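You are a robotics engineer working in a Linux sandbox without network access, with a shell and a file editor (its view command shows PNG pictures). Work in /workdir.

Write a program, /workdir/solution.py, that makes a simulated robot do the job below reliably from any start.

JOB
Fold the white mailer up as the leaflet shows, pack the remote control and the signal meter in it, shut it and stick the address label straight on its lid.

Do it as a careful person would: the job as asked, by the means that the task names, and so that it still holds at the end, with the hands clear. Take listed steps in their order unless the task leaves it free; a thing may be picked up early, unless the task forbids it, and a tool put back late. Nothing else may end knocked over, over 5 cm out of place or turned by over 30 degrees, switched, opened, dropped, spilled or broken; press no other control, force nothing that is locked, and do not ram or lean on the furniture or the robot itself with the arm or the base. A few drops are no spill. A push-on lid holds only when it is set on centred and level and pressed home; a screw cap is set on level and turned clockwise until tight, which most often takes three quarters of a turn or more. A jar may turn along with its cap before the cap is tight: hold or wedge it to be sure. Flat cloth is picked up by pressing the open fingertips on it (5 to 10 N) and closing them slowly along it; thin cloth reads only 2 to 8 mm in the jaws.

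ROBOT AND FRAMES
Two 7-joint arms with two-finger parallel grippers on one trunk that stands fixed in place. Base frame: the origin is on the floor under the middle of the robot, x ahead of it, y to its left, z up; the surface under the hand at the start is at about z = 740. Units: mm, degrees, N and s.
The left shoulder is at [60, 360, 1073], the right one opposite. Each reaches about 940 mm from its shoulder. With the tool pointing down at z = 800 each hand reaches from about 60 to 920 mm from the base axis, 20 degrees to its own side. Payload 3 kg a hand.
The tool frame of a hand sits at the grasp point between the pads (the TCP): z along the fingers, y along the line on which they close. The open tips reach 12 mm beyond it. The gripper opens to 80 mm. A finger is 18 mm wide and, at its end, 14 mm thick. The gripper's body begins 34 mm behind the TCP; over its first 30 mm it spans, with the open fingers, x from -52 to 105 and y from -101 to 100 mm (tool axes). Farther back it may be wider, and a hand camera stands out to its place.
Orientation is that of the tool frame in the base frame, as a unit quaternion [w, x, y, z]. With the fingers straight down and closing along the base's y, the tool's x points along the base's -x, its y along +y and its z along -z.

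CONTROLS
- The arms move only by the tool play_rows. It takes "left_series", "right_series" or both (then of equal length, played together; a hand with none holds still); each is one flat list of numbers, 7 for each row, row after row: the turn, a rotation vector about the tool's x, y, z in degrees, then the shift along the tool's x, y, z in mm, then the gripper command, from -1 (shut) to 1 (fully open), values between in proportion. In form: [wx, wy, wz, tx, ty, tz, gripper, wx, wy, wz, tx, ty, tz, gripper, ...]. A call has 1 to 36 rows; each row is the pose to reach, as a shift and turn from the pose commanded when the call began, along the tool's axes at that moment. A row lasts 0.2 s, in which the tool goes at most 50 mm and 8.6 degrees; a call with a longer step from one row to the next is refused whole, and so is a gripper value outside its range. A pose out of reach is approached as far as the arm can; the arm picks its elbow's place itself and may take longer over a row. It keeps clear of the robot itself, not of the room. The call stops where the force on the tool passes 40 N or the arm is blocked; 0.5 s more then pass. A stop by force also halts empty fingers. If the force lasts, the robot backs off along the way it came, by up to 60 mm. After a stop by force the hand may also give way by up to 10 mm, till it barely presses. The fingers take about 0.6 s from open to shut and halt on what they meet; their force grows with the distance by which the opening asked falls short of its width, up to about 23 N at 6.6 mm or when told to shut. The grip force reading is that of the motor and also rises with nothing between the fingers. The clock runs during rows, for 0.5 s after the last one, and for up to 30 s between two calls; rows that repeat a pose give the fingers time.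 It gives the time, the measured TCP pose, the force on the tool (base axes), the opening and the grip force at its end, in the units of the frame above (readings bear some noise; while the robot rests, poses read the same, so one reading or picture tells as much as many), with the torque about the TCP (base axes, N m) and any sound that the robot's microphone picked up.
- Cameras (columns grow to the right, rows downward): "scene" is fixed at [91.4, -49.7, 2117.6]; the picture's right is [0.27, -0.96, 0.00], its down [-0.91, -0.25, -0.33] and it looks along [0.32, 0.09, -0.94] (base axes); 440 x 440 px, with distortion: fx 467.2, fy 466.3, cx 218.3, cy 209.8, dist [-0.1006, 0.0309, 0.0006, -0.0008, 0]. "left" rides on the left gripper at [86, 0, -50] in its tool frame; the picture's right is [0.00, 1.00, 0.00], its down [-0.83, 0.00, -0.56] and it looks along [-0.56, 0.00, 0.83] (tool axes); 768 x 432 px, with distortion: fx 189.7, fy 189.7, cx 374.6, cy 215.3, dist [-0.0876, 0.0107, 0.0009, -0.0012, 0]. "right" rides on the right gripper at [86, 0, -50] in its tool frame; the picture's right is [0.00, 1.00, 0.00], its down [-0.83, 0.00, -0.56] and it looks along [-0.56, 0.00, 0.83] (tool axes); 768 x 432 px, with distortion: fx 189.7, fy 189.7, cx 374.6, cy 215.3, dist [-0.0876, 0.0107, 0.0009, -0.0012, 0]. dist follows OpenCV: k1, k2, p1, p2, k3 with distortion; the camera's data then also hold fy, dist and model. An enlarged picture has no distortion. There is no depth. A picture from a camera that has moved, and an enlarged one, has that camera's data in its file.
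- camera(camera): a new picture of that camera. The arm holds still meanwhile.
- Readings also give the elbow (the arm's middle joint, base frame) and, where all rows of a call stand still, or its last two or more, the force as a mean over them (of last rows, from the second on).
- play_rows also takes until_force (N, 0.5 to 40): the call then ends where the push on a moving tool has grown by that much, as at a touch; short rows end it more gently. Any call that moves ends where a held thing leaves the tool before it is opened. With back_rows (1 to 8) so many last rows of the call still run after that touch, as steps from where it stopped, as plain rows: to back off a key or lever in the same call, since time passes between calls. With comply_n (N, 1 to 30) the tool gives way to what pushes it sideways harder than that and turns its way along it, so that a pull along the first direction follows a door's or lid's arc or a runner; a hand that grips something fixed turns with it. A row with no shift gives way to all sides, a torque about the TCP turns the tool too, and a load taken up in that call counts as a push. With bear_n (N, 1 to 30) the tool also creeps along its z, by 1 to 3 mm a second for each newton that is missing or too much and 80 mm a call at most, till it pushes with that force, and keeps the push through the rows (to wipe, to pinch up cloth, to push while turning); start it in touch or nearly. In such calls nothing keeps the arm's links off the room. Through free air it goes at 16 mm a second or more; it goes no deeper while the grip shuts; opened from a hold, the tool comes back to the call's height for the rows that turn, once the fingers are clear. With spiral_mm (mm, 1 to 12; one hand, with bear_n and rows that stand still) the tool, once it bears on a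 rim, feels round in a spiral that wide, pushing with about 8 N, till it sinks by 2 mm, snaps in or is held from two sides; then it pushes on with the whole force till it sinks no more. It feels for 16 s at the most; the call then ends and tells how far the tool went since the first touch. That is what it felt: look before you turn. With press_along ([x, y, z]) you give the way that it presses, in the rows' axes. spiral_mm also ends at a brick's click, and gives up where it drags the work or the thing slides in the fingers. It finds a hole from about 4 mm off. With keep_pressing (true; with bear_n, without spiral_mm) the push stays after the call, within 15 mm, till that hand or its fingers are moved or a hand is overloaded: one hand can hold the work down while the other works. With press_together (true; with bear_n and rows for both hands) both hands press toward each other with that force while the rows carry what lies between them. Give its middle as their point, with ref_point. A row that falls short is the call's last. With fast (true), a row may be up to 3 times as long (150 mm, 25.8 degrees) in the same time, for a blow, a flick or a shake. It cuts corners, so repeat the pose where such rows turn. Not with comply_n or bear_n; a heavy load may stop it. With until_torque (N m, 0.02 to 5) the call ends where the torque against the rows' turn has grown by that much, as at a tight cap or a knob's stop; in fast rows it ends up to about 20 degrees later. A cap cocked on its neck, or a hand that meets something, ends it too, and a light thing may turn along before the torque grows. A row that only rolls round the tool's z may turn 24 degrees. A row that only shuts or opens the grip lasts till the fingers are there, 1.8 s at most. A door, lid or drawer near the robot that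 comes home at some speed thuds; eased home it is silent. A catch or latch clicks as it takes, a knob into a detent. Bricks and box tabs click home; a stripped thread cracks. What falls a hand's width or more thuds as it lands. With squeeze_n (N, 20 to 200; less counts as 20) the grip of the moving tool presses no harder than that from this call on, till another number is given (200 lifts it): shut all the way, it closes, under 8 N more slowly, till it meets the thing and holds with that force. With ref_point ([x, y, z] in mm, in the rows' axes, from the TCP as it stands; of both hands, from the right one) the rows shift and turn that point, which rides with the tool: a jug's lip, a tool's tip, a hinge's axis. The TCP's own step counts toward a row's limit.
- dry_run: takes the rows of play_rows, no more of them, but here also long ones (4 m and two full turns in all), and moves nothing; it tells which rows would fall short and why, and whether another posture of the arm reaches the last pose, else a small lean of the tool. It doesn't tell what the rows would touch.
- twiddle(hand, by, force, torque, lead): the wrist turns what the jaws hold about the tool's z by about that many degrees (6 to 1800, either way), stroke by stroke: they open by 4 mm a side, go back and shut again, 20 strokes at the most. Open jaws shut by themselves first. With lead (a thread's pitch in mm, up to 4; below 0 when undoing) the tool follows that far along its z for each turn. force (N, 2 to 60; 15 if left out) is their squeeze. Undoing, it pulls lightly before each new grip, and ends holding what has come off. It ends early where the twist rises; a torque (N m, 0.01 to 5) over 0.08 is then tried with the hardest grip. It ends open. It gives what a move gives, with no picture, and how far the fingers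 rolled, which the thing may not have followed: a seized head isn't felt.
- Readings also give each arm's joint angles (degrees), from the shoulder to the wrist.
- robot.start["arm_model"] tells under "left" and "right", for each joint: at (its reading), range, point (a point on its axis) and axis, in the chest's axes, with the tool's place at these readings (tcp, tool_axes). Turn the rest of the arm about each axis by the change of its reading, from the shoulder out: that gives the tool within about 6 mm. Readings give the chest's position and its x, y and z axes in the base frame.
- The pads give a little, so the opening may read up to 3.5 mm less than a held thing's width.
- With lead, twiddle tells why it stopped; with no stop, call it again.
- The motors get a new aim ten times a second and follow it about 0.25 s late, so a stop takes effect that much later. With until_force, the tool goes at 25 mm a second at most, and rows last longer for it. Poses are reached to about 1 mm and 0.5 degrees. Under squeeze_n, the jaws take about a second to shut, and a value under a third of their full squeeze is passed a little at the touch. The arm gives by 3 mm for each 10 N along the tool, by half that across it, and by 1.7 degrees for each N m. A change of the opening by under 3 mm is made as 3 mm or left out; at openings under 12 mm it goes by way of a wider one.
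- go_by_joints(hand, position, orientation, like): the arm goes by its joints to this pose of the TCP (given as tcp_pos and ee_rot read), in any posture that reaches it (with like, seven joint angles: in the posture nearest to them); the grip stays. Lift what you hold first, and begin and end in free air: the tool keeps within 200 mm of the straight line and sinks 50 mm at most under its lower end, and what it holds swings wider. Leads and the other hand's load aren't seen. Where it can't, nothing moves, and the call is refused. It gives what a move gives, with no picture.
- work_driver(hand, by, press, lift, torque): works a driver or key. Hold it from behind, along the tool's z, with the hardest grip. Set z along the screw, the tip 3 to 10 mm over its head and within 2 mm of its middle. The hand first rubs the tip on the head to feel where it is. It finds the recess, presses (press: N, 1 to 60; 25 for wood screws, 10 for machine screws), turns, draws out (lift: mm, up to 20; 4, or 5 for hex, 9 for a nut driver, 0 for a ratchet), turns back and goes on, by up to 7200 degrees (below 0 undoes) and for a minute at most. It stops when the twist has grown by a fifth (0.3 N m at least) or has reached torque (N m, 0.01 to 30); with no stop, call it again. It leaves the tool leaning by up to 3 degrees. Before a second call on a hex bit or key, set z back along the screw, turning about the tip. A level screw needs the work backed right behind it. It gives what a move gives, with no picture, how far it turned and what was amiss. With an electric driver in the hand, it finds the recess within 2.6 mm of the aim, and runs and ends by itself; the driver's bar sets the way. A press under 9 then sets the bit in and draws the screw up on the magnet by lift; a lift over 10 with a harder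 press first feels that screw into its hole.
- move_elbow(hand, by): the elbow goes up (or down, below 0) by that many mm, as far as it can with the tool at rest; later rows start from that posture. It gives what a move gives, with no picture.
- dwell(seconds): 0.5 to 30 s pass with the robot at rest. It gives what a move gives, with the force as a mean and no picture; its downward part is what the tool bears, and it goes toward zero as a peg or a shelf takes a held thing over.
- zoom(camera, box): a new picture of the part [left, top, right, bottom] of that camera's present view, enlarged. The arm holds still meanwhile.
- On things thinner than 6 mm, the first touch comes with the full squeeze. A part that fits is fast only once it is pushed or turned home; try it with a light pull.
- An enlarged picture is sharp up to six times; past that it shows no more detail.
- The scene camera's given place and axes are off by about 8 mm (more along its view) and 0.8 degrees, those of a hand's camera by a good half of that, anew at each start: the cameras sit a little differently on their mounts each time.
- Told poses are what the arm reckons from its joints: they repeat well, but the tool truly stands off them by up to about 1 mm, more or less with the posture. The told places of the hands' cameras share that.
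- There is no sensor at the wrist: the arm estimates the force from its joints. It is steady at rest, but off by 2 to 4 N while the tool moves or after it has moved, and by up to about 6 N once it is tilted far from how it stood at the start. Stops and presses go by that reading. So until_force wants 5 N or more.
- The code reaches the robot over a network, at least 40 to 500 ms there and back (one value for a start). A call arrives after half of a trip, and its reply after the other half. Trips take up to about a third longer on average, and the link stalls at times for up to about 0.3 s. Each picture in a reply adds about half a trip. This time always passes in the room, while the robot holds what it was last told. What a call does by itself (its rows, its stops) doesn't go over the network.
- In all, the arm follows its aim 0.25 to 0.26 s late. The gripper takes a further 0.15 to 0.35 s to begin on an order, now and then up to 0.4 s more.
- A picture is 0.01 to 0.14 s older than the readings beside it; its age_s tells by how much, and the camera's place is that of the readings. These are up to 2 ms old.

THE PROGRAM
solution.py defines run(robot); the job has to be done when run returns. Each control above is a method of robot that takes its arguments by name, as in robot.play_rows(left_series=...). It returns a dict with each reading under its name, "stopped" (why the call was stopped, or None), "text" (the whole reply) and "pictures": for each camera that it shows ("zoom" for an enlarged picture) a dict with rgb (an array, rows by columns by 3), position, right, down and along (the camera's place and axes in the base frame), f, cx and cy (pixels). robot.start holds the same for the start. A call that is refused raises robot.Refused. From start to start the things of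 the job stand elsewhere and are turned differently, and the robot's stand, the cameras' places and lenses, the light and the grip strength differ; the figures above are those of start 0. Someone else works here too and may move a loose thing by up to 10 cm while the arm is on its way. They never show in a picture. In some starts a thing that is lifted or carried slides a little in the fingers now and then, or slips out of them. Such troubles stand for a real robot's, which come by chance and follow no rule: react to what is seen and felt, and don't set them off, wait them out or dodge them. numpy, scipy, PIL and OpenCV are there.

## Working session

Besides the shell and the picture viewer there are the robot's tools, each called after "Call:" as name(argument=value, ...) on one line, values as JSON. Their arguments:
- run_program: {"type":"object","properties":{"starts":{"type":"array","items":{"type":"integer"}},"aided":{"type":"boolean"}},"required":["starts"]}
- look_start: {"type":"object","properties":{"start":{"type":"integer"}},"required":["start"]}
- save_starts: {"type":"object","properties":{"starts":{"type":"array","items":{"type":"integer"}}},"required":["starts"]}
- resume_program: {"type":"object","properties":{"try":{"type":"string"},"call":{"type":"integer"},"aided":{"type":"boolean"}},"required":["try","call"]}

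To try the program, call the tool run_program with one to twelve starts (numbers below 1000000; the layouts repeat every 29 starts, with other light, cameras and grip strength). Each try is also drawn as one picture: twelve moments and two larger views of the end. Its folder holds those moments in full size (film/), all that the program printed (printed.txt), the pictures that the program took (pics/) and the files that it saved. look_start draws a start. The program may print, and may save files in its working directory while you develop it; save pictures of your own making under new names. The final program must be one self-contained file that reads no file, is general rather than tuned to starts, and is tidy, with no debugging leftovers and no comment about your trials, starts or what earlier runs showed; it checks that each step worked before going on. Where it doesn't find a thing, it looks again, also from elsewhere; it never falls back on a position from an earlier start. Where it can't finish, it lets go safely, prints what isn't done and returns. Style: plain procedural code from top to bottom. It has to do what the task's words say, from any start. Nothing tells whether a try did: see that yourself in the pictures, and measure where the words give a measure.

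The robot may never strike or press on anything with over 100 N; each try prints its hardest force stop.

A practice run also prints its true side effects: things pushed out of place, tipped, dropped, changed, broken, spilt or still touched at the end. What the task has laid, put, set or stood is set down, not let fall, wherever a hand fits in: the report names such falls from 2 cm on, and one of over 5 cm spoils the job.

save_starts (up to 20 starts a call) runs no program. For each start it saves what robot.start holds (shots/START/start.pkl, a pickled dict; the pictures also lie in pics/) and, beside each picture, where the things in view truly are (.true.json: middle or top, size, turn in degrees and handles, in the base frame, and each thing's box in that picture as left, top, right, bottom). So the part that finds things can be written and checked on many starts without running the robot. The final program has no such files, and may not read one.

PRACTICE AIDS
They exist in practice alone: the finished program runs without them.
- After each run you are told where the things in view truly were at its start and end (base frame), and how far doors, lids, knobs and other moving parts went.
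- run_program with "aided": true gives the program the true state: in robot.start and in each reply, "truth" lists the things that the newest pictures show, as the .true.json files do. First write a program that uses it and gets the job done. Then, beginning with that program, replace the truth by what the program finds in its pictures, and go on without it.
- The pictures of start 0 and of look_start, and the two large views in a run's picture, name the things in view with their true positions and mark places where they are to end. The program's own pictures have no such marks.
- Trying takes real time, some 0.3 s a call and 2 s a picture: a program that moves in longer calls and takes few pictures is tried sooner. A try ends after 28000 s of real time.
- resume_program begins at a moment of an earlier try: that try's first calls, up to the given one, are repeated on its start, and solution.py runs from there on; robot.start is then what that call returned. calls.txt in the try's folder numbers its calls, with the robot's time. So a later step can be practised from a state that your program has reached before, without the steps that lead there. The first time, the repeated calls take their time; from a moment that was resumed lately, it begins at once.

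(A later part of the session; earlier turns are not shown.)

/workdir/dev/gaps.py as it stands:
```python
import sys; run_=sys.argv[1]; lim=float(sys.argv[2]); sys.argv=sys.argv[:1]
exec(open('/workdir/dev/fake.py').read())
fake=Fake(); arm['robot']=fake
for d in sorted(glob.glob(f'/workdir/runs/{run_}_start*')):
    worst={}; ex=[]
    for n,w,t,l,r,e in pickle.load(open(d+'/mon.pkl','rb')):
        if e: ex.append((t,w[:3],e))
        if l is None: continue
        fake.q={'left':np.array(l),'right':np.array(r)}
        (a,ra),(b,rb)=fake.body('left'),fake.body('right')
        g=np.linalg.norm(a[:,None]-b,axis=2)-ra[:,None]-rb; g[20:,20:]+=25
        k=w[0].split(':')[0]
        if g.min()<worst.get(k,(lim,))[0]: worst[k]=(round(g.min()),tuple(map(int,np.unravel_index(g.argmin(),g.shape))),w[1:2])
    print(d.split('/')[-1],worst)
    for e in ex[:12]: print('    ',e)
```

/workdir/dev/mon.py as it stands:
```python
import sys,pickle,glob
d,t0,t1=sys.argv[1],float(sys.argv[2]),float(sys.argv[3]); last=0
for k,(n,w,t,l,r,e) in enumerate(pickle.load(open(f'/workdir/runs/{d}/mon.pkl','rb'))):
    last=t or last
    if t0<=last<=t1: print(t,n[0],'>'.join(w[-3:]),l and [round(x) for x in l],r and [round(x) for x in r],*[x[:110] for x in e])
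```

```bash
cd /workdir && head -40 runs/144_start240/printed.txt; cat src/d_plan.py
```

```text
['make_ready:1180', 'park:1571', 'pick_up:1526', 'hover:1501'] 141.2
left [340.5, 212.0, 952.1] [45.6, -32.5, -21.1, 168.0, -16.2, 43.8, -80.5] [8.0, 456.0, 1381.0]
right [510.1, -339.8, 999.5] [8.6, -3.2, -6.1, 131.1, 0.2, 66.9, 2.3] [125.1, -358.9, 1393.0]
box [439.  -3. -90.]
Trouble: the meter lies too near the mailer
['make_ready:1180', 'park:1571', 'pick_up:1526', 'hover:1501'] 157.1
left [339.7, 210.2, 952.0] [45.7, -32.3, -20.8, 167.9, -15.7, 43.8, -79.8] [8.9, 455.0, 1381.2]
right [510.0, -340.1, 999.5] [7.5, -3.2, -5.1, 131.1, 0.3, 66.9, 2.2] [124.9, -359.0, 1393.0]
box [439.  -3. -90.]
Trouble: the meter lies too near the mailer
['make_ready:1180', 'park:1571', 'pick_up:1526', 'hover:1501'] 173.7
left [339.4, 210.2, 952.1] [45.8, -32.4, -21.0, 168.0, -15.8, 43.8, -79.7] [9.2, 454.8, 1381.0]
right [510.3, -340.0, 999.4] [6.6, -3.2, -4.2, 131.1, 0.3, 66.9, 2.2] [125.0, -359.1, 1393.1]
box [439.  -3. -90.]
Trouble: the meter lies too near the mailer
['make_ready:1180', 'park:1571', 'pick_up:1526', 'hover:1501'] 190.9
left [339.5, 209.5, 951.7] [45.4, -32.1, -20.1, 167.9, -15.7, 43.7, -79.8] [7.9, 452.9, 1382.0]
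right [510.5, -340.2, 999.4] [9.4, -3.1, -7.0, 131.0, 0.2, 66.9, 2.3] [124.9, -359.0, 1392.9]
box [439.  -2. -90.]
Trouble: the meter lies too near the mailer
['make_ready:1180', 'park:1571', 'pick_up:1526', 'hover:1501'] 207.0
left [339.5, 210.0, 951.9] [45.9, -32.4, -20.9, 168.0, -16.0, 43.7, -79.5] [8.0, 454.8, 1380.9]
right [510.0, -339.4, 999.5] [8.3, -3.2, -5.8, 131.1, 0.3, 66.9, 2.3] [125.1, -359.0, 1393.0]
box [439.  -2. -90.]
Trouble: the meter lies too near the mailer
['make_ready:1180', 'park:1571', 'pick_up:1526', 'hover:1501'] 223.1
left [339.8, 210.1, 952.2] [45.8, -32.3, -20.7, 167.9, -16.1, 43.8, -79.6] [9.0, 454.9, 1380.9]
right [510.1, -339.9, 999.6] [7.2, -3.2, -4.8, 131.1, 0.3, 66.9, 2.2] [125.0, -359.0, 1393.0]
box [439.  -2. -90.]
Trouble: the meter lies too near the mailer
['make_ready:1180', 'park:1571', 'pick_up:1526', 'hover:1501'] 237.5
left [339.7, 210.1, 951.6] [46.0, -32.3, -20.9, 168.0, -16.3, 43.7, -79.6] [9.2, 455.0, 1381.0]
right [510.0, -340.0, 999.5] [6.3, -3.2, -3.9, 131.1, 0.3, 66.9, 2.1] [125.0, -359.0, 1393.0]
box [439.  -3. -90.]
Trouble: the meter lies too near the mailer
['make_ready:1180', 'park:1571', 'pick_up:1526', 'hover:1501'] 253.4
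left [339.5, 210.1, 951.9] [45.7, -32.3, -20.7, 167.9, -15.8, 43.8, -79.4] [8.1, 454.9, 1381.1]
right [510.2, -340.2, 999.2] [9.7, -3.2, -7.3, 131.1, 0.2, 66.9, 2.3] [125.0, -360.1, 1393.0]
box [439.  -3. -90.]
Trouble: the meter lies too near the mailer


# ---------------------------------------------------------------- room to work

# The room that the card and the hands take in each stage: rectangles of the mailer's frame and their lowest height.
SIDES = (rectangle(-222, 222, -55, 55), 0)
FLAT = [SIDES, (rectangle(-140, 140, -60, 200), 0), (rectangle(-80, 80, 200, 265), 0)]
ROLLING = [SIDES, (rectangle(-100, 100, 0, 180), 45), (rectangle(0, 256, -45, -15), 0),
           (rectangle(0, 343, -63, 23), 46), (rectangle(-200, 255, -160, 80), 57)]
ZONES = {
    "front": FLAT + [(rectangle(-140, 140, -140, 0), 0), (rectangle(-160, 160, -230, 230), 25)],
    "flaps": FLAT + [(rectangle(-175, 175, 155, 185), 0), (rectangle(0, 110, 180, 374), 31),
                     (rectangle(0, 150, 180, 285), 31), (rectangle(-260, 260, 60, 222), 46)],
    "ears": [SIDES, (rectangle(-140, 140, -60, 212), 0), (rectangle(-80, 80, 212, 236), 40),
             (rectangle(-286, 286, -104, 104), 48), (rectangle(-245, 245, -195, 195), 70)],
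    "right": ROLLING,
    "left": [(outline * (-1, 1), z) for outline, z in ROLLING],
    "packing": [(rectangle(-125, 125, -160, 190), 5)],
    "lid": [(rectangle(-115, 115, -200, 300), 5), (rectangle(-130, 130, -270, 360), 70)],
}
# How near to the robot the mailer may lie in each stage, for the sake of the elbows.
NEAREST = {"front": 380, "flaps": 312, "ears": 420, "right": 400, "left": 400, "packing": 390, "lid": 400}
LEFT_FROM = 44  # where the mailer lies farther left than this, the left hand works on its far end

CORNERS = np.array([(1, -1), (1, 1), (-1, 1), (-1, -1)])
PLAY = (5, 5, 1.5)  # by which the flat blank lags behind the fingers that slide it

# Points on the body of a hand, its camera and its wrist, in the tool's frame.
HAND = np.array([(x, y, z) for x in (-31, 31) for y in range(-102, 103, 17) for z in (-34, -100)]
                + [(x, y, -160) for x in (-45, 45) for y in (-45, 45)]
                + [(-52, 17, -46), (-52, -17, -46), (68, 0, -57), (86, 12, -45), (86, -12, -45),
                   (105, 15, -58), (105, -15, -58)], float)


def heights(names, margin=10):
    """How high some things stand over each cell of the map, with a margin round them."""
    top = np.full(GRID.shape[:2], -1.0)
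    for name in names:
        if name == "box":
            for panel, plate in plates("box").items():
                points = corners({panel: plate})
                hull = cv2.convexHull(np.float32(points[:, :2]))[:, 0]
                top = np.maximum(top, np.where(covered([hull], (0, 0, 0), 6), points[:, 2].max() - TABLE + 1, -1))
            continue
        height = SIZES[name][3] + 5
        if name == "leaflet":
            height = np.clip(((GRID - place(name)[:2]) @ unit(world[name, "yaw"] + 90) + margin) * 1.4, 3, 275)
        top = np.maximum(top, np.where(covered([footprint(name)], place(name), margin), height, -1))
    return top


def under(image, points):
    """The values of a map under points (x, y)."""
    column, row = np.moveaxis(np.round(cells(points)).astype(int), -1, 0)
    return image[np.clip(row, 0, image.shape[0] - 1), np.clip(column, 0, image.shape[1] - 1)]


def hand_points(axes, opening):
    """Points on a hand and its fingertips, from the TCP, along the base's axes."""
    fingers = [(x, y * (opening / 2 + 13), 12) for x in (-9, 9) for y in (-1, 1)]
    return np.vstack([HAND, fingers]) @ axes.T


def intrusion(top, pose):
    """How deep a hand would be in the things on a map of heights; 0 where it is clear of them."""
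    points = pose[0] + hand_points(*pose[1:])
    return max(0, np.max(under(top, points) + TABLE - points[:, 2]))


def wrist_roll(hand, pose):
    """How far the last joint has to turn from where the hand is to a pose."""
    return abs(natural_joints(hand, *pose[:2])[6] - natural_joints(hand, *arm[hand][:2])[6])


def filled(zone):
    """Points (u, v, z) that fill a zone."""
    blocks = []
    for outline, z in zone:
        (u0, v0), (u1, v1) = outline.min(axis=0), outline.max(axis=0)
        grid = np.meshgrid(np.linspace(u0, u1, int((u1 - u0) / 25) + 2),
                           np.linspace(v0, v1, int((v1 - v0) / 25) + 2), [z])
        blocks.append(np.stack(grid, -1).reshape(-1, 3))
    return np.vstack(blocks)


def loose_items():
    return [name for name in ITEMS if name not in world["packed"]]


def spread_over(outline, places):
    """An outline laid at each of many places."""
    places = np.array(places)
    cosine, sine = unit(places[:, 2])[..., None]
    u, v = outline[:, :2].T
    return places[:, None, :2] + np.stack([cosine * u - sine * v, sine * u + cosine * v], -1)


def crowding(stage, places, margin):
    """A cost for each of some places: what would be in the way there in a stage, or how it is too near the robot."""
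    points = filled(ZONES[stage])
    spots = spread_over(points, places)
    if stage == "flaps":
        spots = np.where(places[:, 1, None, None] > LEFT_FROM, spread_over(points * (-1, 1, 1), places), spots)
    depths = [np.maximum(0, (under(heights(names, margin), spots) - points[:, 2]).max(axis=1))
              for names in (("label", "leaflet"), *zip(loose_items()))]
    nearest = max(world["edge"] + (110 if stage == "lid" else 62), NEAREST[stage] - 6) + margin
    cost = 15 * depths[0] + sum(20 * (depth > 0) for depth in depths[1:]) + 25 * np.maximum(0, nearest - places[:, 0])
    if stage == "ears":
        for hand in HANDS:
            hinges = spread_over(np.array([(SIDE[hand] * 92, 51)]), places)[:, 0]
            cost += 10 * np.maximum(0, 452 + margin - span(hand, hinges))
    if stage == "lid":
        cost += 3 * np.maximum(0, 190 - np.linalg.norm(places[:, :2] - laid((0, -140), place("label")), axis=1))
    return cost


def work_place(stage, start, facing, shunned):
    """A place for a stage with the mailer turned about as facing, fit for later stages if may be; or the start."""
    grid = np.meshgrid(np.arange(310, 640, 8), np.arange(-160, 260, 8), facing + np.array([-10, 0, 10]))
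    places = np.vstack([np.stack(grid, -1).reshape(-1, 3), start])
    cost = (3 * abs(wrap(places[:, 2] - facing)) + 0.25 * abs(places[:, 0] - 450) + 0.003 * (places[:, 1] - 20) ** 2
            + 0.05 * np.linalg.norm(places[:, :2] - start[:2], axis=1)
            + sum(150 * (np.linalg.norm(places[:, :2] - where[:2], axis=1) < 40) for where in shunned))
    cost[:-1] += crowding(stage, places[:-1], 12) + 60
    cost[-1] += crowding(stage, places[-1:], 5)[0] + 100 * max(0, abs(wrap(start[2] - facing)) - 13)
    if np.argmin(cost) == len(cost) - 1:
        return start
    later = list(ZONES)[list(ZONES).index(stage) + 1:-2]
    suits = np.cumprod([crowding(name, places[:-1], 12) <= 40 for name in later], axis=0)
    return places[np.argmin(cost[:-1] - 25 * np.sum(suits, axis=0))]


def between(start, goal, about=(0, 0)):
    """Places at small steps from one to another, with a point of the mailer going in a straight line."""
    first, last = laid(about, start), laid(about, goal)
    count = int(max(np.linalg.norm(last - first) / 12, abs(goal[2] - start[2]) / 3)) + 1
    yaws = np.linspace(start[2], goal[2], count + 1)[1:]
    middles = np.linspace(first, last, count + 1)[1:]
    return [np.array([*(middle - np.array(about) @ np.array([unit(yaw), unit(yaw + 90)])), yaw])
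            for middle, yaw in zip(middles, yaws)]


def stances():
    """For each hand and each side for its camera, the cells of the map on which its shut fingers can stand."""
    top, found = heights(("label", "leaflet"), 18), {}
    for hand in HANDS:
        distance = span(hand, GRID)
        for camera in (270, 315, 0, 240, 45):
            free = (distance > 278) & (distance < 785) & (GRID[..., 0] > 230)
            for x, y, z in hand_points(tool(mirrored(hand, camera), where=SQUARE), 0):
                free &= np.roll(top, (-round(x / CELL), -round(y / CELL)), (0, 1)) <= z + 12
            found[hand, camera] = free
    return found


def strokes(path, stands):
    """Split a path into stretches, each made with the fingers in two opposite corners: (grips, places) each."""
    spots = spread_over(CORNERS * (154, 68), path)
    found, first = [], 0
    while first < len(path) - 1:
        options = []
        for right, left in zip(range(4), (2, 3, 0, 1)):
            apart = spots[first:, left, 1] - spots[first:, right, 1]
            grips, length = {}, len(path)
            for hand, corner in (("right", right), ("left", left)):
                runs = {camera: np.append(under(free, spots[first:, corner]) & (apart > -20), False).argmin()
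                        for (owner, camera), free in stands.items() if owner == hand}
                camera = max(runs, key=runs.get)
                grips[hand] = (CORNERS[corner], tool(mirrored(hand, camera), where=SQUARE))
                length = min(length, runs[camera])
            options.append((length, apart[:length + 1].min(), grips))
        length, _, grips = max(options, key=lambda option: option[:2])
        if length < 2:
            return None
        found.append((grips, path[first:first + length]))
        first += length - 1
    return found


def plan_slide(start, goal):
    """Strokes that take the flat blank clear of things: slide it to a free spot, turn it there, slide it on."""
    middle = (0, 45)
    outline = np.vstack([rim(panel, 14)[0] for panel in BLANK if np.ptp(panel, axis=0).min() > 14])
    gaps = [cv2.distanceTransform(np.uint8(~covered([footprint(name)], place(name))), cv2.DIST_L2, 5) * CELL
            for name in ("label", "leaflet", *loose_items())]
    gaps[1] = np.minimum(gaps[1], np.maximum(GRID[..., 0] - 180, 0))
    short, paths = wrap(goal[2] - start[2]), []
    for swing in (short, short - np.sign(short) * 360)[:1 + (abs(short) > 120)]:
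        end = np.array([*goal[:2], start[2] + swing])
        paths.append([start] + between(start, end, middle))
        for x in np.arange(max(world["edge"] + 110, 380), world["leaflet", "x"] - 180, 25):
            for y in range(-100, 230, 30):
                first, second = (np.array([*((x, y) - laid(middle, (0, 0, yaw))), yaw]) for yaw in (start[2], end[2]))
                paths.append([start] + between(start, first) + between(first, second, middle) + between(second, end))
    best, stands = (np.inf, None), stances()
    for path in paths:
        spots = spread_over(outline, path[1:])
        room = [under(gap, spots).min(axis=1) for gap in gaps]
        cost = (len(path) + sum(np.sum(np.maximum(0, 16 - gap) ** 2) / 8 for gap in room[:2])
                + sum(25 * (gap.min() < 10) for gap in room[2:]))
        if cost < best[0] and (plan := strokes(path, stands)):
            best = min(best, (cost + 10 * len(plan), plan), key=lambda option: option[0])
    if best[1] is None:
        raise Trouble("the blank cannot be taken hold of")
    return best[1]


def room_taken(stage, where, path):
    """The cells that have to be free of loose things for a stage and for the way to it."""
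    taken = covered([outline for outline, z in ZONES[stage] if z < 25], where, 4)
    fingers = [rectangle(139, 174, 52, 88) * corner for corner in CORNERS if world["front"] < 60]
    for step in path:
        taken |= covered(plan_view() + fingers, step, 6)
    return taken
```

View /workdir/runs/144_start240/film.png

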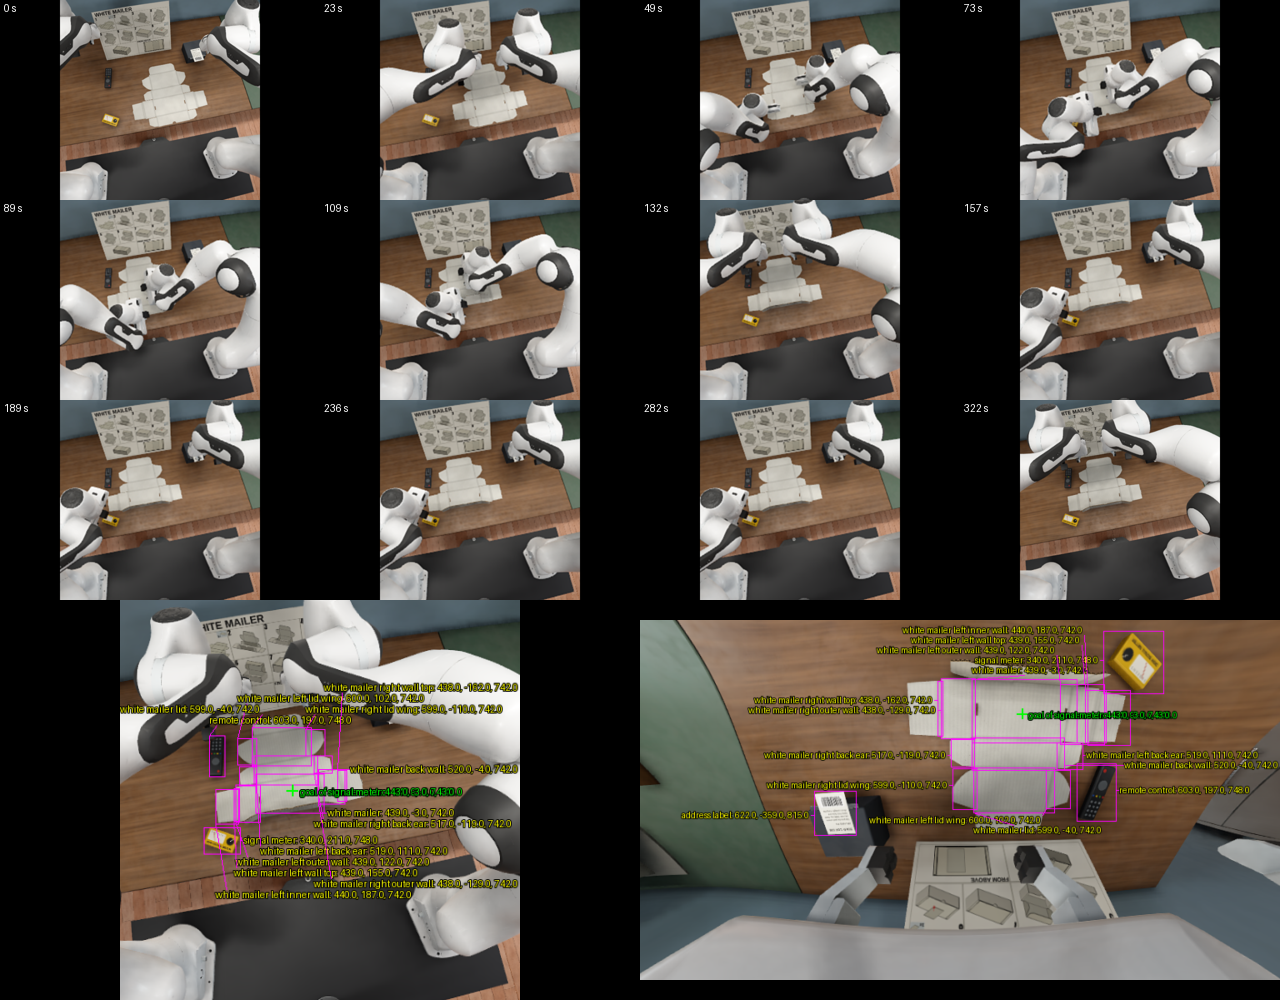

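```bash
cd /workdir && sed -n 1,135p src/e_fold.py
```

```text
# ---------------------------------------------------------------- sliding the mailer about

def in_corner(where, corner, axes, gap, z):
    """Shut fingers in a corner between an ear and a side wall of the flat blank."""
    half = abs(spin(where[2]).T @ axes)[:2, :2] @ (9, 13)
    return at(*corner * (half + (140.2, 53.8) + gap), z, axes, 0, where=where)


def slide_blank(grips, path):
    """Carry the blank along between fingers that stand in two opposite corners, just clear of the table."""
    def both(places, *spots):
        return {hand: [in_corner(where, *grip, gap, table[hand] + z) for where in places for gap, z in spots]
                for hand, grip in grips.items()}

    bring_hands({hand: in_corner(path[0], *grip, 5, 170) for hand, grip in grips.items()})
    table = feel_table({hand: in_corner(path[0], *grip, 5, 0) for hand, grip in grips.items()})
    move(both(path[:1], (5, 1.5), (2.2, 1.5)), mm=2.5)
    move(both(path, (2.2, 1.5)), mm=4.5)
    move(both(path[-1:], (2.2, 1.5), (5.5, 2), (5.5, 6), (5.5, 60)), mm=20)
    set_place("box", path[-1])


def wall_grip(hand, z=38, opening=0, where=None, u=64):
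    """Fingers astride the standing front wall."""
    return at(SIDE[hand] * u, -53, z, tool(mirrored(hand, 0), 18, mirrored(hand, 180), where), opening, where=where)


def pinch_card(hand):
    if jaws(hand, 0, 5) < 1.0:
        raise Trouble("the card was not between the fingers")


def lead_card(hand, way, mm):
    if not go(hand, *way, mm=mm):
        raise Trouble("the card slipped out of the fingers")


def drag(path):
    """Take the mailer along a path by its front wall, with an arm that is neither cramped nor stretched there."""
    def ease(hand):
        spans = [span(hand, wall_grip(hand, where=where, u=100)[0]) for where in path]
        return min(400 + (hand == "right"), min(spans), 1070 - max(spans))

    hand = max(HANDS, key=ease)
    bring_hands({hand: wall_grip(hand, 170, 26, u=30), OTHER[hand]: aside(OTHER[hand])})
    go(hand, wall_grip(hand, 75, 26, u=30))
    go(hand, wall_grip(hand, 42, 26, u=30), mm=10)
    pinch_card(hand)
    lead_card(hand, [wall_grip(hand, 42, where=where, u=30) for where in path], 15)
    set_place("box", path[-1])
    jaws(hand, 22)
    go(hand, wall_grip(hand, 90, 22, u=30), mm=20)


def make_ready(stage, shunned=()):
    """Bring the mailer to a place with room for a stage, and move loose things out of that room."""
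    facing = mirrored(world["front hand"], 0) if stage == "lid" else -90
    nudges = 0
    for _ in range(12):
        start = np.append(place("box")[:2], facing + wrap(world["box", "yaw"] - facing))
        goal = work_place(stage, start, facing, shunned)
        near = np.all(abs(goal - start) < (18, 18, 6))
        if near and nudges > 2:
            goal = start
        path, plan = [], None
        if world["front"] < 60 and np.any(goal != start):
            plan = plan_slide(start, goal + near * np.sign(goal - start) * PLAY)
            path = [where for _, places in plan for where in places]
        elif np.any(goal != start):
            path = between(start, (*goal[:2], start[2] + wrap(goal[2] - start[2])))
        taken = room_taken(stage, goal, path)
        in_the_way = [name for name in loose_items() if np.any(taken & covered([footprint(name)], place(name)))]
        if not in_the_way and not path:
            return
        try:
            if in_the_way:
                park(in_the_way[0], taken)
            elif plan:
                slide_blank(*plan[0])
            else:
                drag(path)
        except (Trouble, arm["robot"].Refused) as trouble:
            recover(trouble)
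        nudges += near and not in_the_way
        look({})
    raise Trouble("the mailer could not be brought to a free place")


# ---------------------------------------------------------------- creasing the flat flaps

def on_flap(angle, radius, above):
    """Distance from the crease and height of a point by a flap that stands at an angle."""
    return radius * unit(angle) + above * unit(angle + 90) + (0, 1.5)


def flap_finger(u, v, azimuth, camera, lean=0):
    """Gives the poses that put the outer corner of the leading finger at a distance from a crease and a height."""
    axes = leaning(camera, lean)
    lead = -np.sign(along_box(axes[:, 1])[:2] @ unit(azimuth))

    def finger(distance, z, opening=0):
        return lowest_at(*(distance * unit(azimuth) + (u, v)), z, axes, opening, lead * (opening / 2 + 13))
    return finger


def hold_down(hand, u, v, axes, against=(0, 0), opening=80, newtons=28):
    """Pin the card to the table with open fingers, leaning against the push that is to come."""
    for z, mm in ((40, 40), (9, 11), (3, 2)):
        go(hand, lowest_at(u, v, z, axes, opening), mm=mm)
    bear(hand, newtons)
    bear(hand, newtons, spin(world["box", "yaw"]) @ np.append((force(hand)[:2] - against) / 3.5, 0), rows=3)


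def pry_up(fingers, length, angles, lower=0.0):
    """Push on the edges of flaps and take them up by friction, so that they stay a little off the table.

    For a flap that lies very flat, the fingers may meet its edge a little lower.
    """
    def edge(hand, radius, part, sink=0):
        distance, z = on_flap(np.interp(part, (0, 1), (np.clip(angles[hand] - 5, 0, 25), 51)), radius, -0.5)
        return fingers[hand](distance, table[hand] + z - sink)

    def through(*spots):
        return {hand: [edge(hand, *spot) for spot in spots] for hand in fingers}

    table = feel_table({hand: finger(length + 6, 0) for hand, finger in fingers.items()})
    if min(angles.values()) > 13:
        return
    move(through((length + 5, 0, lower), (length + 2, 0, lower)), mm=2.5)
    radius = length - edge_on(through(*[(length - step, 0, lower + 0.3 + 0.2 * step) for step in range(7)]), 8.5)
    move(through(*[(radius, part) for part in np.linspace(0.06, 1, 13)]), mm=9)
    if min(np.linalg.norm(measured(hand)[0] - arm[hand][0]) for hand in fingers) < 1.5:
        raise Trouble("a flap slipped off the finger")
```

```bash
cd /workdir && cat src/a_core.py
```

```text
"""Fold the white mailer, pack the remote control and the signal meter, shut it and stick the label on.

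Lengths are in mm and angles in degrees. The mailer's own frame has its origin on the table under the middle
of the floor panel: u runs to the right, v toward the lid and z up. Azimuths count from u toward v.
"""
import cv2
import numpy as np
from scipy.spatial.transform import Rotation

HANDS = ("left", "right")
SIDE = {"left": -1, "right": 1}
OTHER = {"left": "right", "right": "left"}
TABLE = 740.0
DOWN = np.diag([-1.0, 1.0, -1.0])
TIP = (0, 0, 12)
CAMERA = (86, 0, -50)
SHOULDER = {"left": np.array([60, 360, 1073.0]), "right": np.array([60, -360, 1073.0])}
ELBOW_OUT = (-105, 28, 100, 15, 0, -30, 0)  # changes to the joint angles of an arm's natural posture
ELBOW_HALF_OUT = (-52, 14, 50, 8, 0, -15, 0)
ELBOW_IN = (55, 28, -42, 0, -15, -30, 25)
SQUARE = (0, 0, -90)  # a frame in which u is the robot's right and v is straight ahead
ITEMS = ("remote", "meter")

arm = {}    # the robot, its last reply, and the pose and opening asked of each hand
world = {}  # what has been measured: places, hinge angles, camera mounts, colours


class Trouble(Exception):
    """A step did not go as planned."""


# ---------------------------------------------------------------- geometry

def turn(axis, degrees):
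    return cv2.Rodrigues(np.radians(degrees) * np.array(axis, float))[0]


def spin(degrees):
    return turn((0, 0, 1), degrees)


def unit(degrees):
    return np.array([np.cos(np.radians(degrees)), np.sin(np.radians(degrees))])


def wrap(degrees, period=360):
    return (degrees + period / 2) % period - period / 2


def rectangle(u0, u1, v0, v1):
    return np.array([(u0, v0), (u1, v0), (u1, v1), (u0, v1)], float)


def place(name):
    return np.array([world[name, "x"], world[name, "y"], world[name, "yaw"]])


def set_place(name, where):
    world[name, "x"], world[name, "y"], world[name, "yaw"] = map(float, where)


def laid(outline, where):
    """An outline carried from a thing's own frame to its place on the table."""
    return np.asarray(outline, float) @ spin(where[2])[:2, :2].T + where[:2]


def point(u, v, z, where=None):
    x, y, yaw = place("box") if where is None else where
    return np.array([x, y, TABLE]) + spin(yaw) @ (u, v, z)


def along_box(vector):
    return np.asarray(vector, float) @ spin(world["box", "yaw"])


def tool(camera, tilt=0, toward=0, where=None):
    """Fingers down with the camera at an azimuth, then the tips swung by tilt toward another azimuth."""
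    yaw = world["box", "yaw"] if where is None else where[2]
    return spin(yaw) @ turn((*unit(toward - 90), 0), tilt) @ spin(camera - 180) @ DOWN


def leaning(camera, lean):
    return tool(camera, lean, camera + 180)


def at(u, v, z, axes, opening=0, spot=TIP, where=None):
    """The pose that brings a spot of the tool to a point of the mailer's frame."""
    return point(u, v, z, where) - axes @ np.array(spot, float), axes, opening


def lowest_at(u, v, z, axes, opening=0, across=0):
    """The pose that brings the lowest line of the rounded fingertips to a point."""
    return at(u, v, z + 1.5, axes, opening, (7.5 * np.clip(-20 * axes[2, 0], -1, 1), across, 10.5))


def mirrored(hand, azimuth):
    return azimuth if hand == "right" else 180 - azimuth


# ---------------------------------------------------------------- motion

def measured(hand):
    w, x, y, z = arm["reply"][hand + "_ee_rot"]
    return np.array(arm["reply"][hand + "_tcp_pos"], float), Rotation.from_quat([x, y, z, w]).as_matrix()


def tip(hand):
    position, axes = measured(hand)
    return along_box(position + axes @ TIP - point(0, 0, 0))


def force(hand):
    return along_box(arm["reply"][hand + "_wrist_force"])


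def width(hand):
    return arm["reply"][hand + "_width"]


def span(hand, position):
    """How far a point is from a shoulder, seen from above."""
    return np.linalg.norm(np.asarray(position)[..., :2] - SHOULDER[hand][:2], axis=-1)


def off_shoulder(hand, position, axes):
    """A position moved away from the shoulder, where the elbow cannot bend far enough for an upright hand."""
    wrist = position - 210 * axes[:, 2] - SHOULDER[hand]
    distance = np.linalg.norm(wrist[:2])
    short = 88 + np.sqrt(max(0, 210 ** 2 - wrist[2] ** 2)) - distance
    return position + np.append(wrist[:2] / distance, 0) * max(0, short) * (axes[2, 2] < -0.9)


def rows_along(hand, way, mm, degrees):
    position, axes, _ = arm[hand]
    rows = []
    for goal, goal_axes, opening in way:
        swing = Rotation.from_matrix(axes.T @ goal_axes).as_rotvec(degrees=True)
        count = int(max(1, np.ceil(np.linalg.norm(goal - position) / mm), np.ceil(np.linalg.norm(swing) / degrees)))
        for part in np.arange(1, count + 1) / count:
            turned = axes @ turn(swing, part)
            rows.append((off_shoulder(hand, position + (goal - position) * part, turned), turned, opening))
        position, axes = goal, goal_axes
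    return rows


def move(ways, mm=40, degrees=8, slack=12, **options):
    """Play one list of poses (position, axes, opening) for each hand, at most mm and degrees a row."""
    rows = {hand: rows_along(hand, way, mm, degrees) for hand, way in ways.items()}
    count, arm["busy"] = max(map(len, rows.values())), next(iter(ways))
    for first in range(0, count, 36):
        batch = {hand: [mine[min(k, len(mine) - 1)] for k in range(first, min(first + 36, count))]
                 for hand, mine in rows.items()}
        series = {}
        for hand, mine in batch.items():
            start, start_axes, _ = arm[hand]
            series[hand + "_series"] = [float(number) for position, axes, opening in mine for number in (
                *Rotation.from_matrix(start_axes.T @ axes).as_rotvec(degrees=True),
                *((position - start) @ start_axes), np.clip(opening / 40 - 1, -1, 1))]
        reply = arm["reply"] = arm["robot"].play_rows(**series, **options)
        arm["clicks"] += "click" in str(reply.get("heard"))
        stop = reply["stopped"]
        for hand, mine in batch.items():
            astray = stop or "bear_n" in options or f"{hand} hand out of reach" in reply["text"]
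            arm[hand] = (*measured(hand), mine[-1][2]) if astray else mine[-1]
        if stop and ("left the tool" in stop or "until_force" in options):
            return False
        if stop:
            raise Trouble("a move was stopped: " + stop)
        for hand in batch:
            if np.linalg.norm(measured(hand)[0] - arm[hand][0]) > slack:
                raise Trouble(f"the {hand} hand fell short of its aim")
    return True


def go(hand, *way, **options):
    return move({hand: way}, **options)


def persist(hand, *way, **options):
    """Follow a short way, and finish it slowly where a jolt of the card stops the move."""
    try:
        go(hand, *way, **options)
    except Trouble:
        go(hand, *way[-1:] * 3, **{**options, "mm": 1.2})


def shifted(hand, by=(0, 0, 0), opening=None):
    position, axes, asked = arm[hand]
    return position + by, axes, asked if opening is None else opening


def jaws(hand, opening, rows=4, **options):
    go(hand, *[shifted(hand, opening=opening)] * rows, **options)
    return width(hand)


def wait(seconds):
    arm["reply"] = arm["robot"].dwell(seconds=seconds)


def edge_on(ways, newtons):
    """Go slowly from pose to pose till the push on the hands has grown by some newtons. Tells at which pose."""
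    free = {hand: force(hand) for hand in ways}
    for step, poses in enumerate(zip(*ways.values())):
        move({hand: [pose] for hand, pose in zip(ways, poses)}, mm=2.5, slack=25)
        if np.mean([np.linalg.norm(force(hand) - free[hand]) for hand in ways]) > newtons:
            break
    return step


def feel_table(poses):
    """Set fingertips gently on the table, where their poses would just touch it. Tells how high each one met it."""
    def raised(heights):
        return {hand: [(position + (0, 0, heights[hand]), *rest)] for hand, (position, *rest) in poses.items()}

    for z, mm in ((40, 30), (6, 11)):
        move(raised(dict.fromkeys(poses, z)), mm=mm)
    move(raised(dict.fromkeys(poses, -2)), mm=1.2, until_force=30)
    met = {hand: measured(hand)[0][2] - pose[0][2] for hand, pose in poses.items()}
    if max(met.values()) > 4.5:
        raise Trouble("a finger came down on something")
    move(raised({hand: z + 3 for hand, z in met.items()}))
    return met


def bear(hand, newtons, by=(0, 0, 0), rows=6):
    """Press straight down and keep the push while the other hand works."""
    down = [float(number) for number in -arm[hand][1][2]]
    go(hand, *[shifted(hand, by)] * rows, bear_n=newtons, keep_pressing=True, press_along=down)


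def lift_off(hand, by=20):
    pose = shifted(hand, (0, 0, by))
    go(hand, pose, pose, mm=15, slack=99)
    arm[hand] = (*measured(hand), pose[2])


def natural_joints(hand, position, axes):
    bearing = SIDE[hand] * np.degrees(np.arctan2(*(position - SHOULDER[hand])[1::-1]))
    camera = wrap(SIDE[hand] * np.degrees(np.arctan2(axes[1, 0], axes[0, 0])) + 90) + 90
    return [bearing, -10, 0, 145, 0, 40, bearing - camera]


def forward(hand, joints):
    """The pose of the tool, and a point on each joint's axis and its direction, at some joint angles."""
    start = arm["robot"].start
    model = start["arm_model"][hand]
    axes, origin = np.array(start["chest axes"]).T, np.array(start["chest position"], float)
    pivots, directions = [], []
    for pivot, direction, angle in zip(model["point"], model["axis"], joints - np.array(model["at"])):
        pivots.append(origin + axes @ pivot)
        directions.append(axes @ direction)
        axes = axes @ turn(direction, angle)
        origin = pivots[-1] - axes @ pivot
    return origin + axes @ model["tcp"], axes @ np.array(model["tool_axes"]).T, np.array(pivots), np.array(directions)


def by_joints(hand, position, axes, like=None):
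    """Tells whether the robot found a way."""
    x, y, z, w = Rotation.from_matrix(axes).as_quat().tolist()
    posture = {} if like is None else {"like": [float(angle) for angle in like]}
    try:
        arm["reply"] = arm["robot"].go_by_joints(hand=hand, position=position.tolist(), orientation=[w, x, y, z],
                                                 **posture)
    except arm["robot"].Refused:
        return False
    if arm["reply"]["stopped"]:
        arm[hand] = (*measured(hand), arm[hand][2])
        raise Trouble("a move was stopped: " + arm["reply"]["stopped"])
    arm[hand] = (position, axes, arm[hand][2])
    return True


def travel(hand, pose, joints=None):
    """Go through free air into the given posture or one with the elbow up: at once, in stages or by way of another."""
    position, axes = off_shoulder(hand, *pose[:2]), pose[1]
    like = natural_joints(hand, position, axes) if joints is None else joints
    for _ in range(2):
        if by_joints(hand, position, axes, like):
            return
        for stage in np.linspace(arm["reply"][hand + "_joint angles"], like, 6)[1:-1]:
            spot, turned = forward(hand, stage)[:2]
            by_joints(hand, np.append(spot[:2], max(spot[2], TABLE + 280)), turned, stage)
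        if by_joints(hand, position, axes, like):
            return
        if not by_joints(hand, position, axes):
            raise Trouble(f"the {hand} arm found no way")
```

```bash
cd /workdir && cat src/h_run.py; python dev/gaps.py 144 15
```

```text
# ---------------------------------------------------------------- the job

def let_go(hand):
    """Lay down or release whatever a hand may hold, and take it up."""
    if arm["holding"] and arm["holding"][0] == hand:
        _, where, grip = arm["holding"]
        go(hand, shifted(hand, (0, 0, TABLE + 150 - arm[hand][0][2])), item_grip(where, grip, 135), mm=20)
        set_down(hand, where, grip)
    if arm[hand][0][2] < TABLE + 180:
        if 0.8 < width(hand) < 14 or width(hand) > arm[hand][2] + 2:
            jaws(hand, width(hand) + (24 if width(hand) < 30 else 6), slack=99)
        lift_off(hand, TABLE + 200 - arm[hand][0][2])


def recover(trouble):
    """Get both hands clear, first the one that was at work."""
    print("Trouble:", trouble)
    for hand in (arm["busy"], OTHER[arm["busy"]], arm["busy"]):
        try:
            let_go(hand)
        except (Trouble, arm["robot"].Refused) as more:
            print("Trouble:", more)
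        arm[hand] = (*measured(hand), arm[hand][2])
    arm["holding"] = None


def achieve(what, step, done, stage=None, **aims):
    """Do a step till the result looks right, with the mailer in another place after every second failure.

    The aims are the angles at which the step should leave some hinges.
    """
    for attempt in range(6):
        if stage:
            make_ready(stage, [place("box")] if attempt in (2, 4) else [])
        try:
            step()
        except (Trouble, arm["robot"].Refused) as trouble:
            recover(trouble)
        look(aims)
        if done():
            return
    raise Trouble(what + " failed")


def fasten(*hinges):
    """Note hinges that are now held square."""
    world["fast"] = world["fast"] + hinges
    world.update(dict.fromkeys(hinges, 90.0))


def fold_box():
    wings = dict.fromkeys(("left wing", "right wing"), 90)
    achieve("raising the front wall", raise_front_wall, lambda: world["front"] > 72, "front", front=88)
    achieve("creasing the tuck flap", crease_tuck, lambda: world["tuck"] > 45, "flaps", tuck=66)
    achieve("creasing the wings", crease_wings, lambda: min(map(world.get, wings)) > 70, "flaps", **wings)
    achieve("raising the back wall", raise_back_wall, lambda: world["back"] > 77, "ears", back=83, lid=-77, front=85)
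    for hand in ("right", "left"):
        ears = dict.fromkeys((hand + " back ear", hand + " front ear"), 87)
        achieve("folding the ears in", lambda: fold_ears(hand), lambda: min(map(world.get, ears)) > 65, "ears", **ears)
    for hand in ("right", "left"):
        clicks = arm["clicks"]
        achieve("rolling a side wall", lambda: roll_side(hand),
                lambda: arm["clicks"] > clicks and world[hand + " outer"] > 82, hand,
                **dict.fromkeys(SIDE_PANELS[hand], 90))
        fasten("back", hand + " front ear", hand + " back ear", *SIDE_PANELS[hand])


def fill_box():
    for name in ITEMS:
        achieve("packing the " + name, lambda: pack(name), lambda: lies_inside(name))
        world["packed"].append(name)


def shut_box():
    """The box is first turned with its front to the hand that is to bring the label."""
    front = world["front hand"] = choose_label_grip(HANDS, False)[0]
    make_ready("lid")
    achieve("swinging the lid up", lambda: swing_lid(front, OTHER[front]), lambda: world["lid"] > -10, lid=10)
    achieve("shutting the lid", lambda: tuck_in(front, OTHER[front]), lambda: world["lid"] > 84, lid=90, tuck=90)
    fasten("lid", "tuck", "left wing", "right wing")


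def label_box():
    hand = world["front hand"]
    achieve("laying the label on the lid", lambda: lay_label(hand), label_is_on)
    achieve("sticking the label on", lambda: press_label(hand), lambda: world["pressed"] and label_is_on())


def run(robot):
    arm.update(robot=robot, reply=robot.start, clicks=0, holding=None, busy="right")
    arm.update({hand: (*measured(hand), 80) for hand in HANDS})
    world.update({(hand, k): 0.0 for hand in HANDS for k in range(6)}, **dict.fromkeys(PANELS, 0.0))
    world.update(packed=[], fast=("floor",), pressed=False)
    set_place("box", (0, 0, 0))
    parts = [("finding the things", survey), ("folding the mailer", fold_box), ("packing it", fill_box),
             ("shutting it", shut_box), ("labelling it", label_box)]
    while parts:
        try:
            parts[0][1]()
        except (Trouble, robot.Refused) as trouble:
            recover(trouble)
            print("Not done:", ", ".join(name for name, _ in parts))
            return
        parts.pop(0)
    print("The mailer is folded, packed, shut and labelled.")
144_start209 {}
144_start217 {}
     (None, ['lay_label:1845', 'take_label:1817', 'travel:279'], ['refused it found no way there; nothing moved'])
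     (None, ['lay_label:1845', 'take_label:1817', 'travel:283'], ['refused it found no way there; nothing moved'])
     (None, ['lay_label:1845', 'take_label:1817', 'travel:283'], ['refused it found no way there; nothing moved'])
     (None, ['lay_label:1845', 'take_label:1817', 'travel:283'], ['refused it found no way there; nothing moved'])
     (None, ['lay_label:1845', 'take_label:1817', 'travel:284'], ['refused it found no way there; nothing moved'])
     (None, ['lay_label:1845', 'take_label:1817', 'travel:279'], ['refused it found no way there; nothing moved'])
144_start228 {}
144_start229 {}
144_start233 {}
144_start240 {}
144_start245 {'fold_ears': (13, (15, 17), ['edge_on:205']), 'tuck_in': (13, (15, 15), [])}
144_start254 {}
```

```bash
cd /workdir && python dev/mon.py 144_start209 905 925 | cut -c1-220; grep -n -E " 91[0-9]\.| 92[0-2]\." runs/144_start209/calls.txt | cut -c1-400 | head -20; ls runs/144_start209; grep -n "def plan_view" -A12 src/*.py; sed -n '/^def aside/,/^def relocate/p' src/c_look.py | head -120
```

```text
906.4 p pack:1591>pick_up:1530>jaws:193 [-8, 29, 0, 134, 0, 17, -92] [8, -3, -6, 131, 0, 67, 2]
907.4 p pack:1591>pick_up:1533>carry:1516 [-8, 24, 0, 135, 0, 21, -92] [8, -3, -6, 131, 0, 67, 2]
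908.9 p pack:1596>carry:1516 [-9, 10, 1, 137, 0, 34, -92] [8, -3, -6, 131, 0, 67, 2]
911.7 p pack:1599>carry:1516 [3, -3, 11, 158, 2, 25, -78] [8, -3, -6, 131, 0, 67, 2]
914.7 p pack:1600>carry:1516 [17, 14, 17, 144, -19, 19, -38] [8, -3, -6, 131, 0, 67, 2]
918.3 p pack:1601 [22, 23, 11, 142, -27, 13, -32] [8, -3, -6, 131, 0, 67, 2]
919.2 p pack:1605>jaws:193 [22, 23, 11, 142, -27, 13, -32] [8, -3, -6, 131, 0, 67, 2]
922.2 p recover:1904>let_go:1896>lift_off:234 [14, -3, 23, 144, -2, 35, -51] [8, -3, -6, 131, 0, 67, 2]
924.5 g bring_hands:776>travel:279>by_joints:263 [4, 3, 13, 124, 4, 68, 14] [8, -3, -6, 131, 0, 67, 2]
464:464 911.7 s play_rows
465:465 914.7 s play_rows
466:466 918.3 s play_rows
467:467 919.2 s play_rows
468:468 922.2 s play_rows
calls.txt
film
film.png
mon.pkl
pics
printed.txt
solution.py
src/b_vision.py:342:def plan_view():
src/b_vision.py-343-    """The outlines of the mailer's panels from above, in its own frame, as it is folded now."""
src/b_vision.py-344-    outlines = []
src/b_vision.py-345-    for axes, origin, outline, _ in plates("box").values():
src/b_vision.py-346-        outlines.append(along_box(origin + outline @ axes[:, :2].T - point(0, 0, 0))[:, :2])
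src/b_vision.py-347-    return outlines
src/b_vision.py-348-
src/b_vision.py-349-
src/b_vision.py-350-def small_patches(image):
src/b_vision.py-351-    """A map with its small holes filled, and without the areas that are large or run off the table."""
src/b_vision.py-352-    image = np.where(on_table(-25), image, np.float32(1))
src/b_vision.py-353-    for operation, size in ((cv2.MORPH_CLOSE, 9), (cv2.MORPH_TOPHAT, 27)):
src/b_vision.py-354-        image = cv2.morphologyEx(image, operation, cv2.getStructuringElement(cv2.MORPH_ELLIPSE, (size, size)))
def aside(hand, by=340):
    return watching(hand, 440, -SIDE[hand] * by)


def bring_hands(poses, *elbows):
    """Take both hands through free air to two poses, the one whose way is clearer first."""
    rise()
    room = {hand: np.linalg.norm(poses[hand][0][:2] - arm[OTHER[hand]][0][:2]) for hand in HANDS}
    first, second = sorted(HANDS, key=room.get, reverse=True)
    postures = {hand: np.add(natural_joints(hand, *poses[hand][:2]), change) for hand, change in elbows}
    try:
        travel(first, poses[first], postures.get(first))
    except Trouble:
        travel(second, aside(second))
        travel(first, poses[first], postures.get(first))
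    travel(second, poses[second], postures.get(second))
    move({hand: [poses[hand]] * 3 for hand in HANDS})


def overhead(camera=270, tilt=15, apart=135, ahead=-35, z=330):
    """Poses that hold the two cameras left and right above the middle of the mailer."""
    points = corners(plates("box"))
    x, y, _ = (points.min(axis=0) + points.max(axis=0)) / 2
    return {hand: watching(hand, x + ahead, y - SIDE[hand] * apart, z, camera, tilt) for hand in HANDS}


def swings(hinge):
    """The angles at which a hinge is looked for."""
    return np.arange(-114 if hinge == "lid" else 0, 130 if hinge.endswith(("front", "back", "tuck", "wing")) else 91, 6)


def partly_raised():
    """States in which a back wall may be left that was let go early. The lid's weight can rock the floor up."""
    level = [{"back": wall, "lid": -0.75 * wall, "left back ear": 0, "right back ear": 0} for wall in (0, 16, 32, 48)]
    return level + [dict(state, floor=0.6 * state["back"]) for state in level[1:]]


def fit_box(views, aims):
    """Fit the mailer from the angles aimed at, the last known ones and searched ones. Gives the best fit's share."""
    known, fits = dict(world), []
    starts = [({}, {}), (aims, {}), ({}, {hinge: swings(hinge) for hinge in aims})][:3 if aims else 1]
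    for guess, choices in starts + [(state, {}) for state in partly_raised() if "back" in aims]:
        spread = {name: 3 for name in PANELS if name not in world["fast"]} | dict.fromkeys((*aims, *guess), 20)
        world.update(known, **guess)
        search(views, {**choices, **round_about(6, 2)})
        fit_edges(views, "box", loose("box", 20, 10), (12, 6))
        search(views, choices)
        tally = fit_edges(views, "box", {**loose("box", 10, 5), **spread}, (6, 4, 2.5, 1.5, 1.5))
        score = sum(3 * found - 2 * sought for sought, found in tally.values()) + 25 * (guess is aims)
        fits.append((score, share(tally), dict(world)))
    _, found, best = max(fits, key=lambda fit: fit[0])
    world.update(best)
    world.update({name: min(world[name], 90.0) for name in PANELS if name.endswith(("ear", "lid"))})
    return found


def look(aims):
    """Measure the mailer from above. Hinges that may stand anywhere are given with the angles aimed at."""
    bring_hands(overhead())
    before = dict(world)
    for attempt in range(3):
        if attempt:
            world.update(before)
            bring_hands(overhead(z=280 + 70 * attempt))
            views = [wide_view(hand) for hand in HANDS]
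            if world["back"] < 30:
                find(views, "box", place("box") if attempt == 1 else None)
            else:
                if "lid" not in world["fast"] and "lid" not in aims:
                    aims = {**aims, "lid": world["lid"]}
                hinge = next(iter(aims), "lid")
                angles = swings(hinge) if aims else [world["lid"]]
                find_folded(views, 170 * attempt, np.arange(-60, 61, 10), hinge, angles[::-3])
                find_folded(views, 40, np.arange(-12, 13, 3), hinge, angles[::-2])
            bring_hands(overhead())
        if fit_box([close_view(hand, "box") for hand in HANDS], aims) > 0.55:
            return
    raise Trouble("the mailer was not found")


def calibrate():
    """Find how the hand cameras sit on their mounts, from pictures of the flat blank taken from three sides."""
    mounts = {(hand, k): 4 if k < 3 else 0.5 for hand in HANDS for k in range(6)}
    for _ in range(3):
        views = []
        for poses in (overhead(z=270), overhead(0, 0, 250, 0, 260), overhead(90, 0, 130, 130, 290),
                      overhead(0, 0, 220, 60, 330), overhead()):
            move({hand: [pose] for hand, pose in poses.items()})
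            views += [close_view(hand, "box") for hand in HANDS]
        world.update(dict.fromkeys(mounts, 0.0))
        fit_edges(views, "box", {**loose("box", 30, 10), **mounts}, (20, 14, 10, 6, 4, 2.5, 1.5))
        if min(share(fit_edges([view], "box", loose("box", 0.01, 0.01), (2,))) for view in views) > 0.6:
            return
        world.update(dict.fromkeys(mounts, 0.0))
        find([wide_view(hand) for hand in HANDS], "box")
    raise Trouble("the flat mailer could not be measured")


def survey():
    """Find the table and everything on it."""
    views, names = [], ("box", "leaflet", "label", *ITEMS)
    for x, apart, z in ((440, 200, 400), (540, 330, 370), (360, 140, 450)):
        move({hand: [watching(hand, x, 30 - SIDE[hand] * apart, z)] for hand in HANDS})
        views += [wide_view(hand) for hand in HANDS]
        find_table(views)
        if all(find(views, name) for name in names):
            break
    else:
        raise Trouble("not all of the things were found")
    calibrate()
    find_table(views)
    for name in names[1:]:
        find(views, name)


def relocate(hand, name):
```

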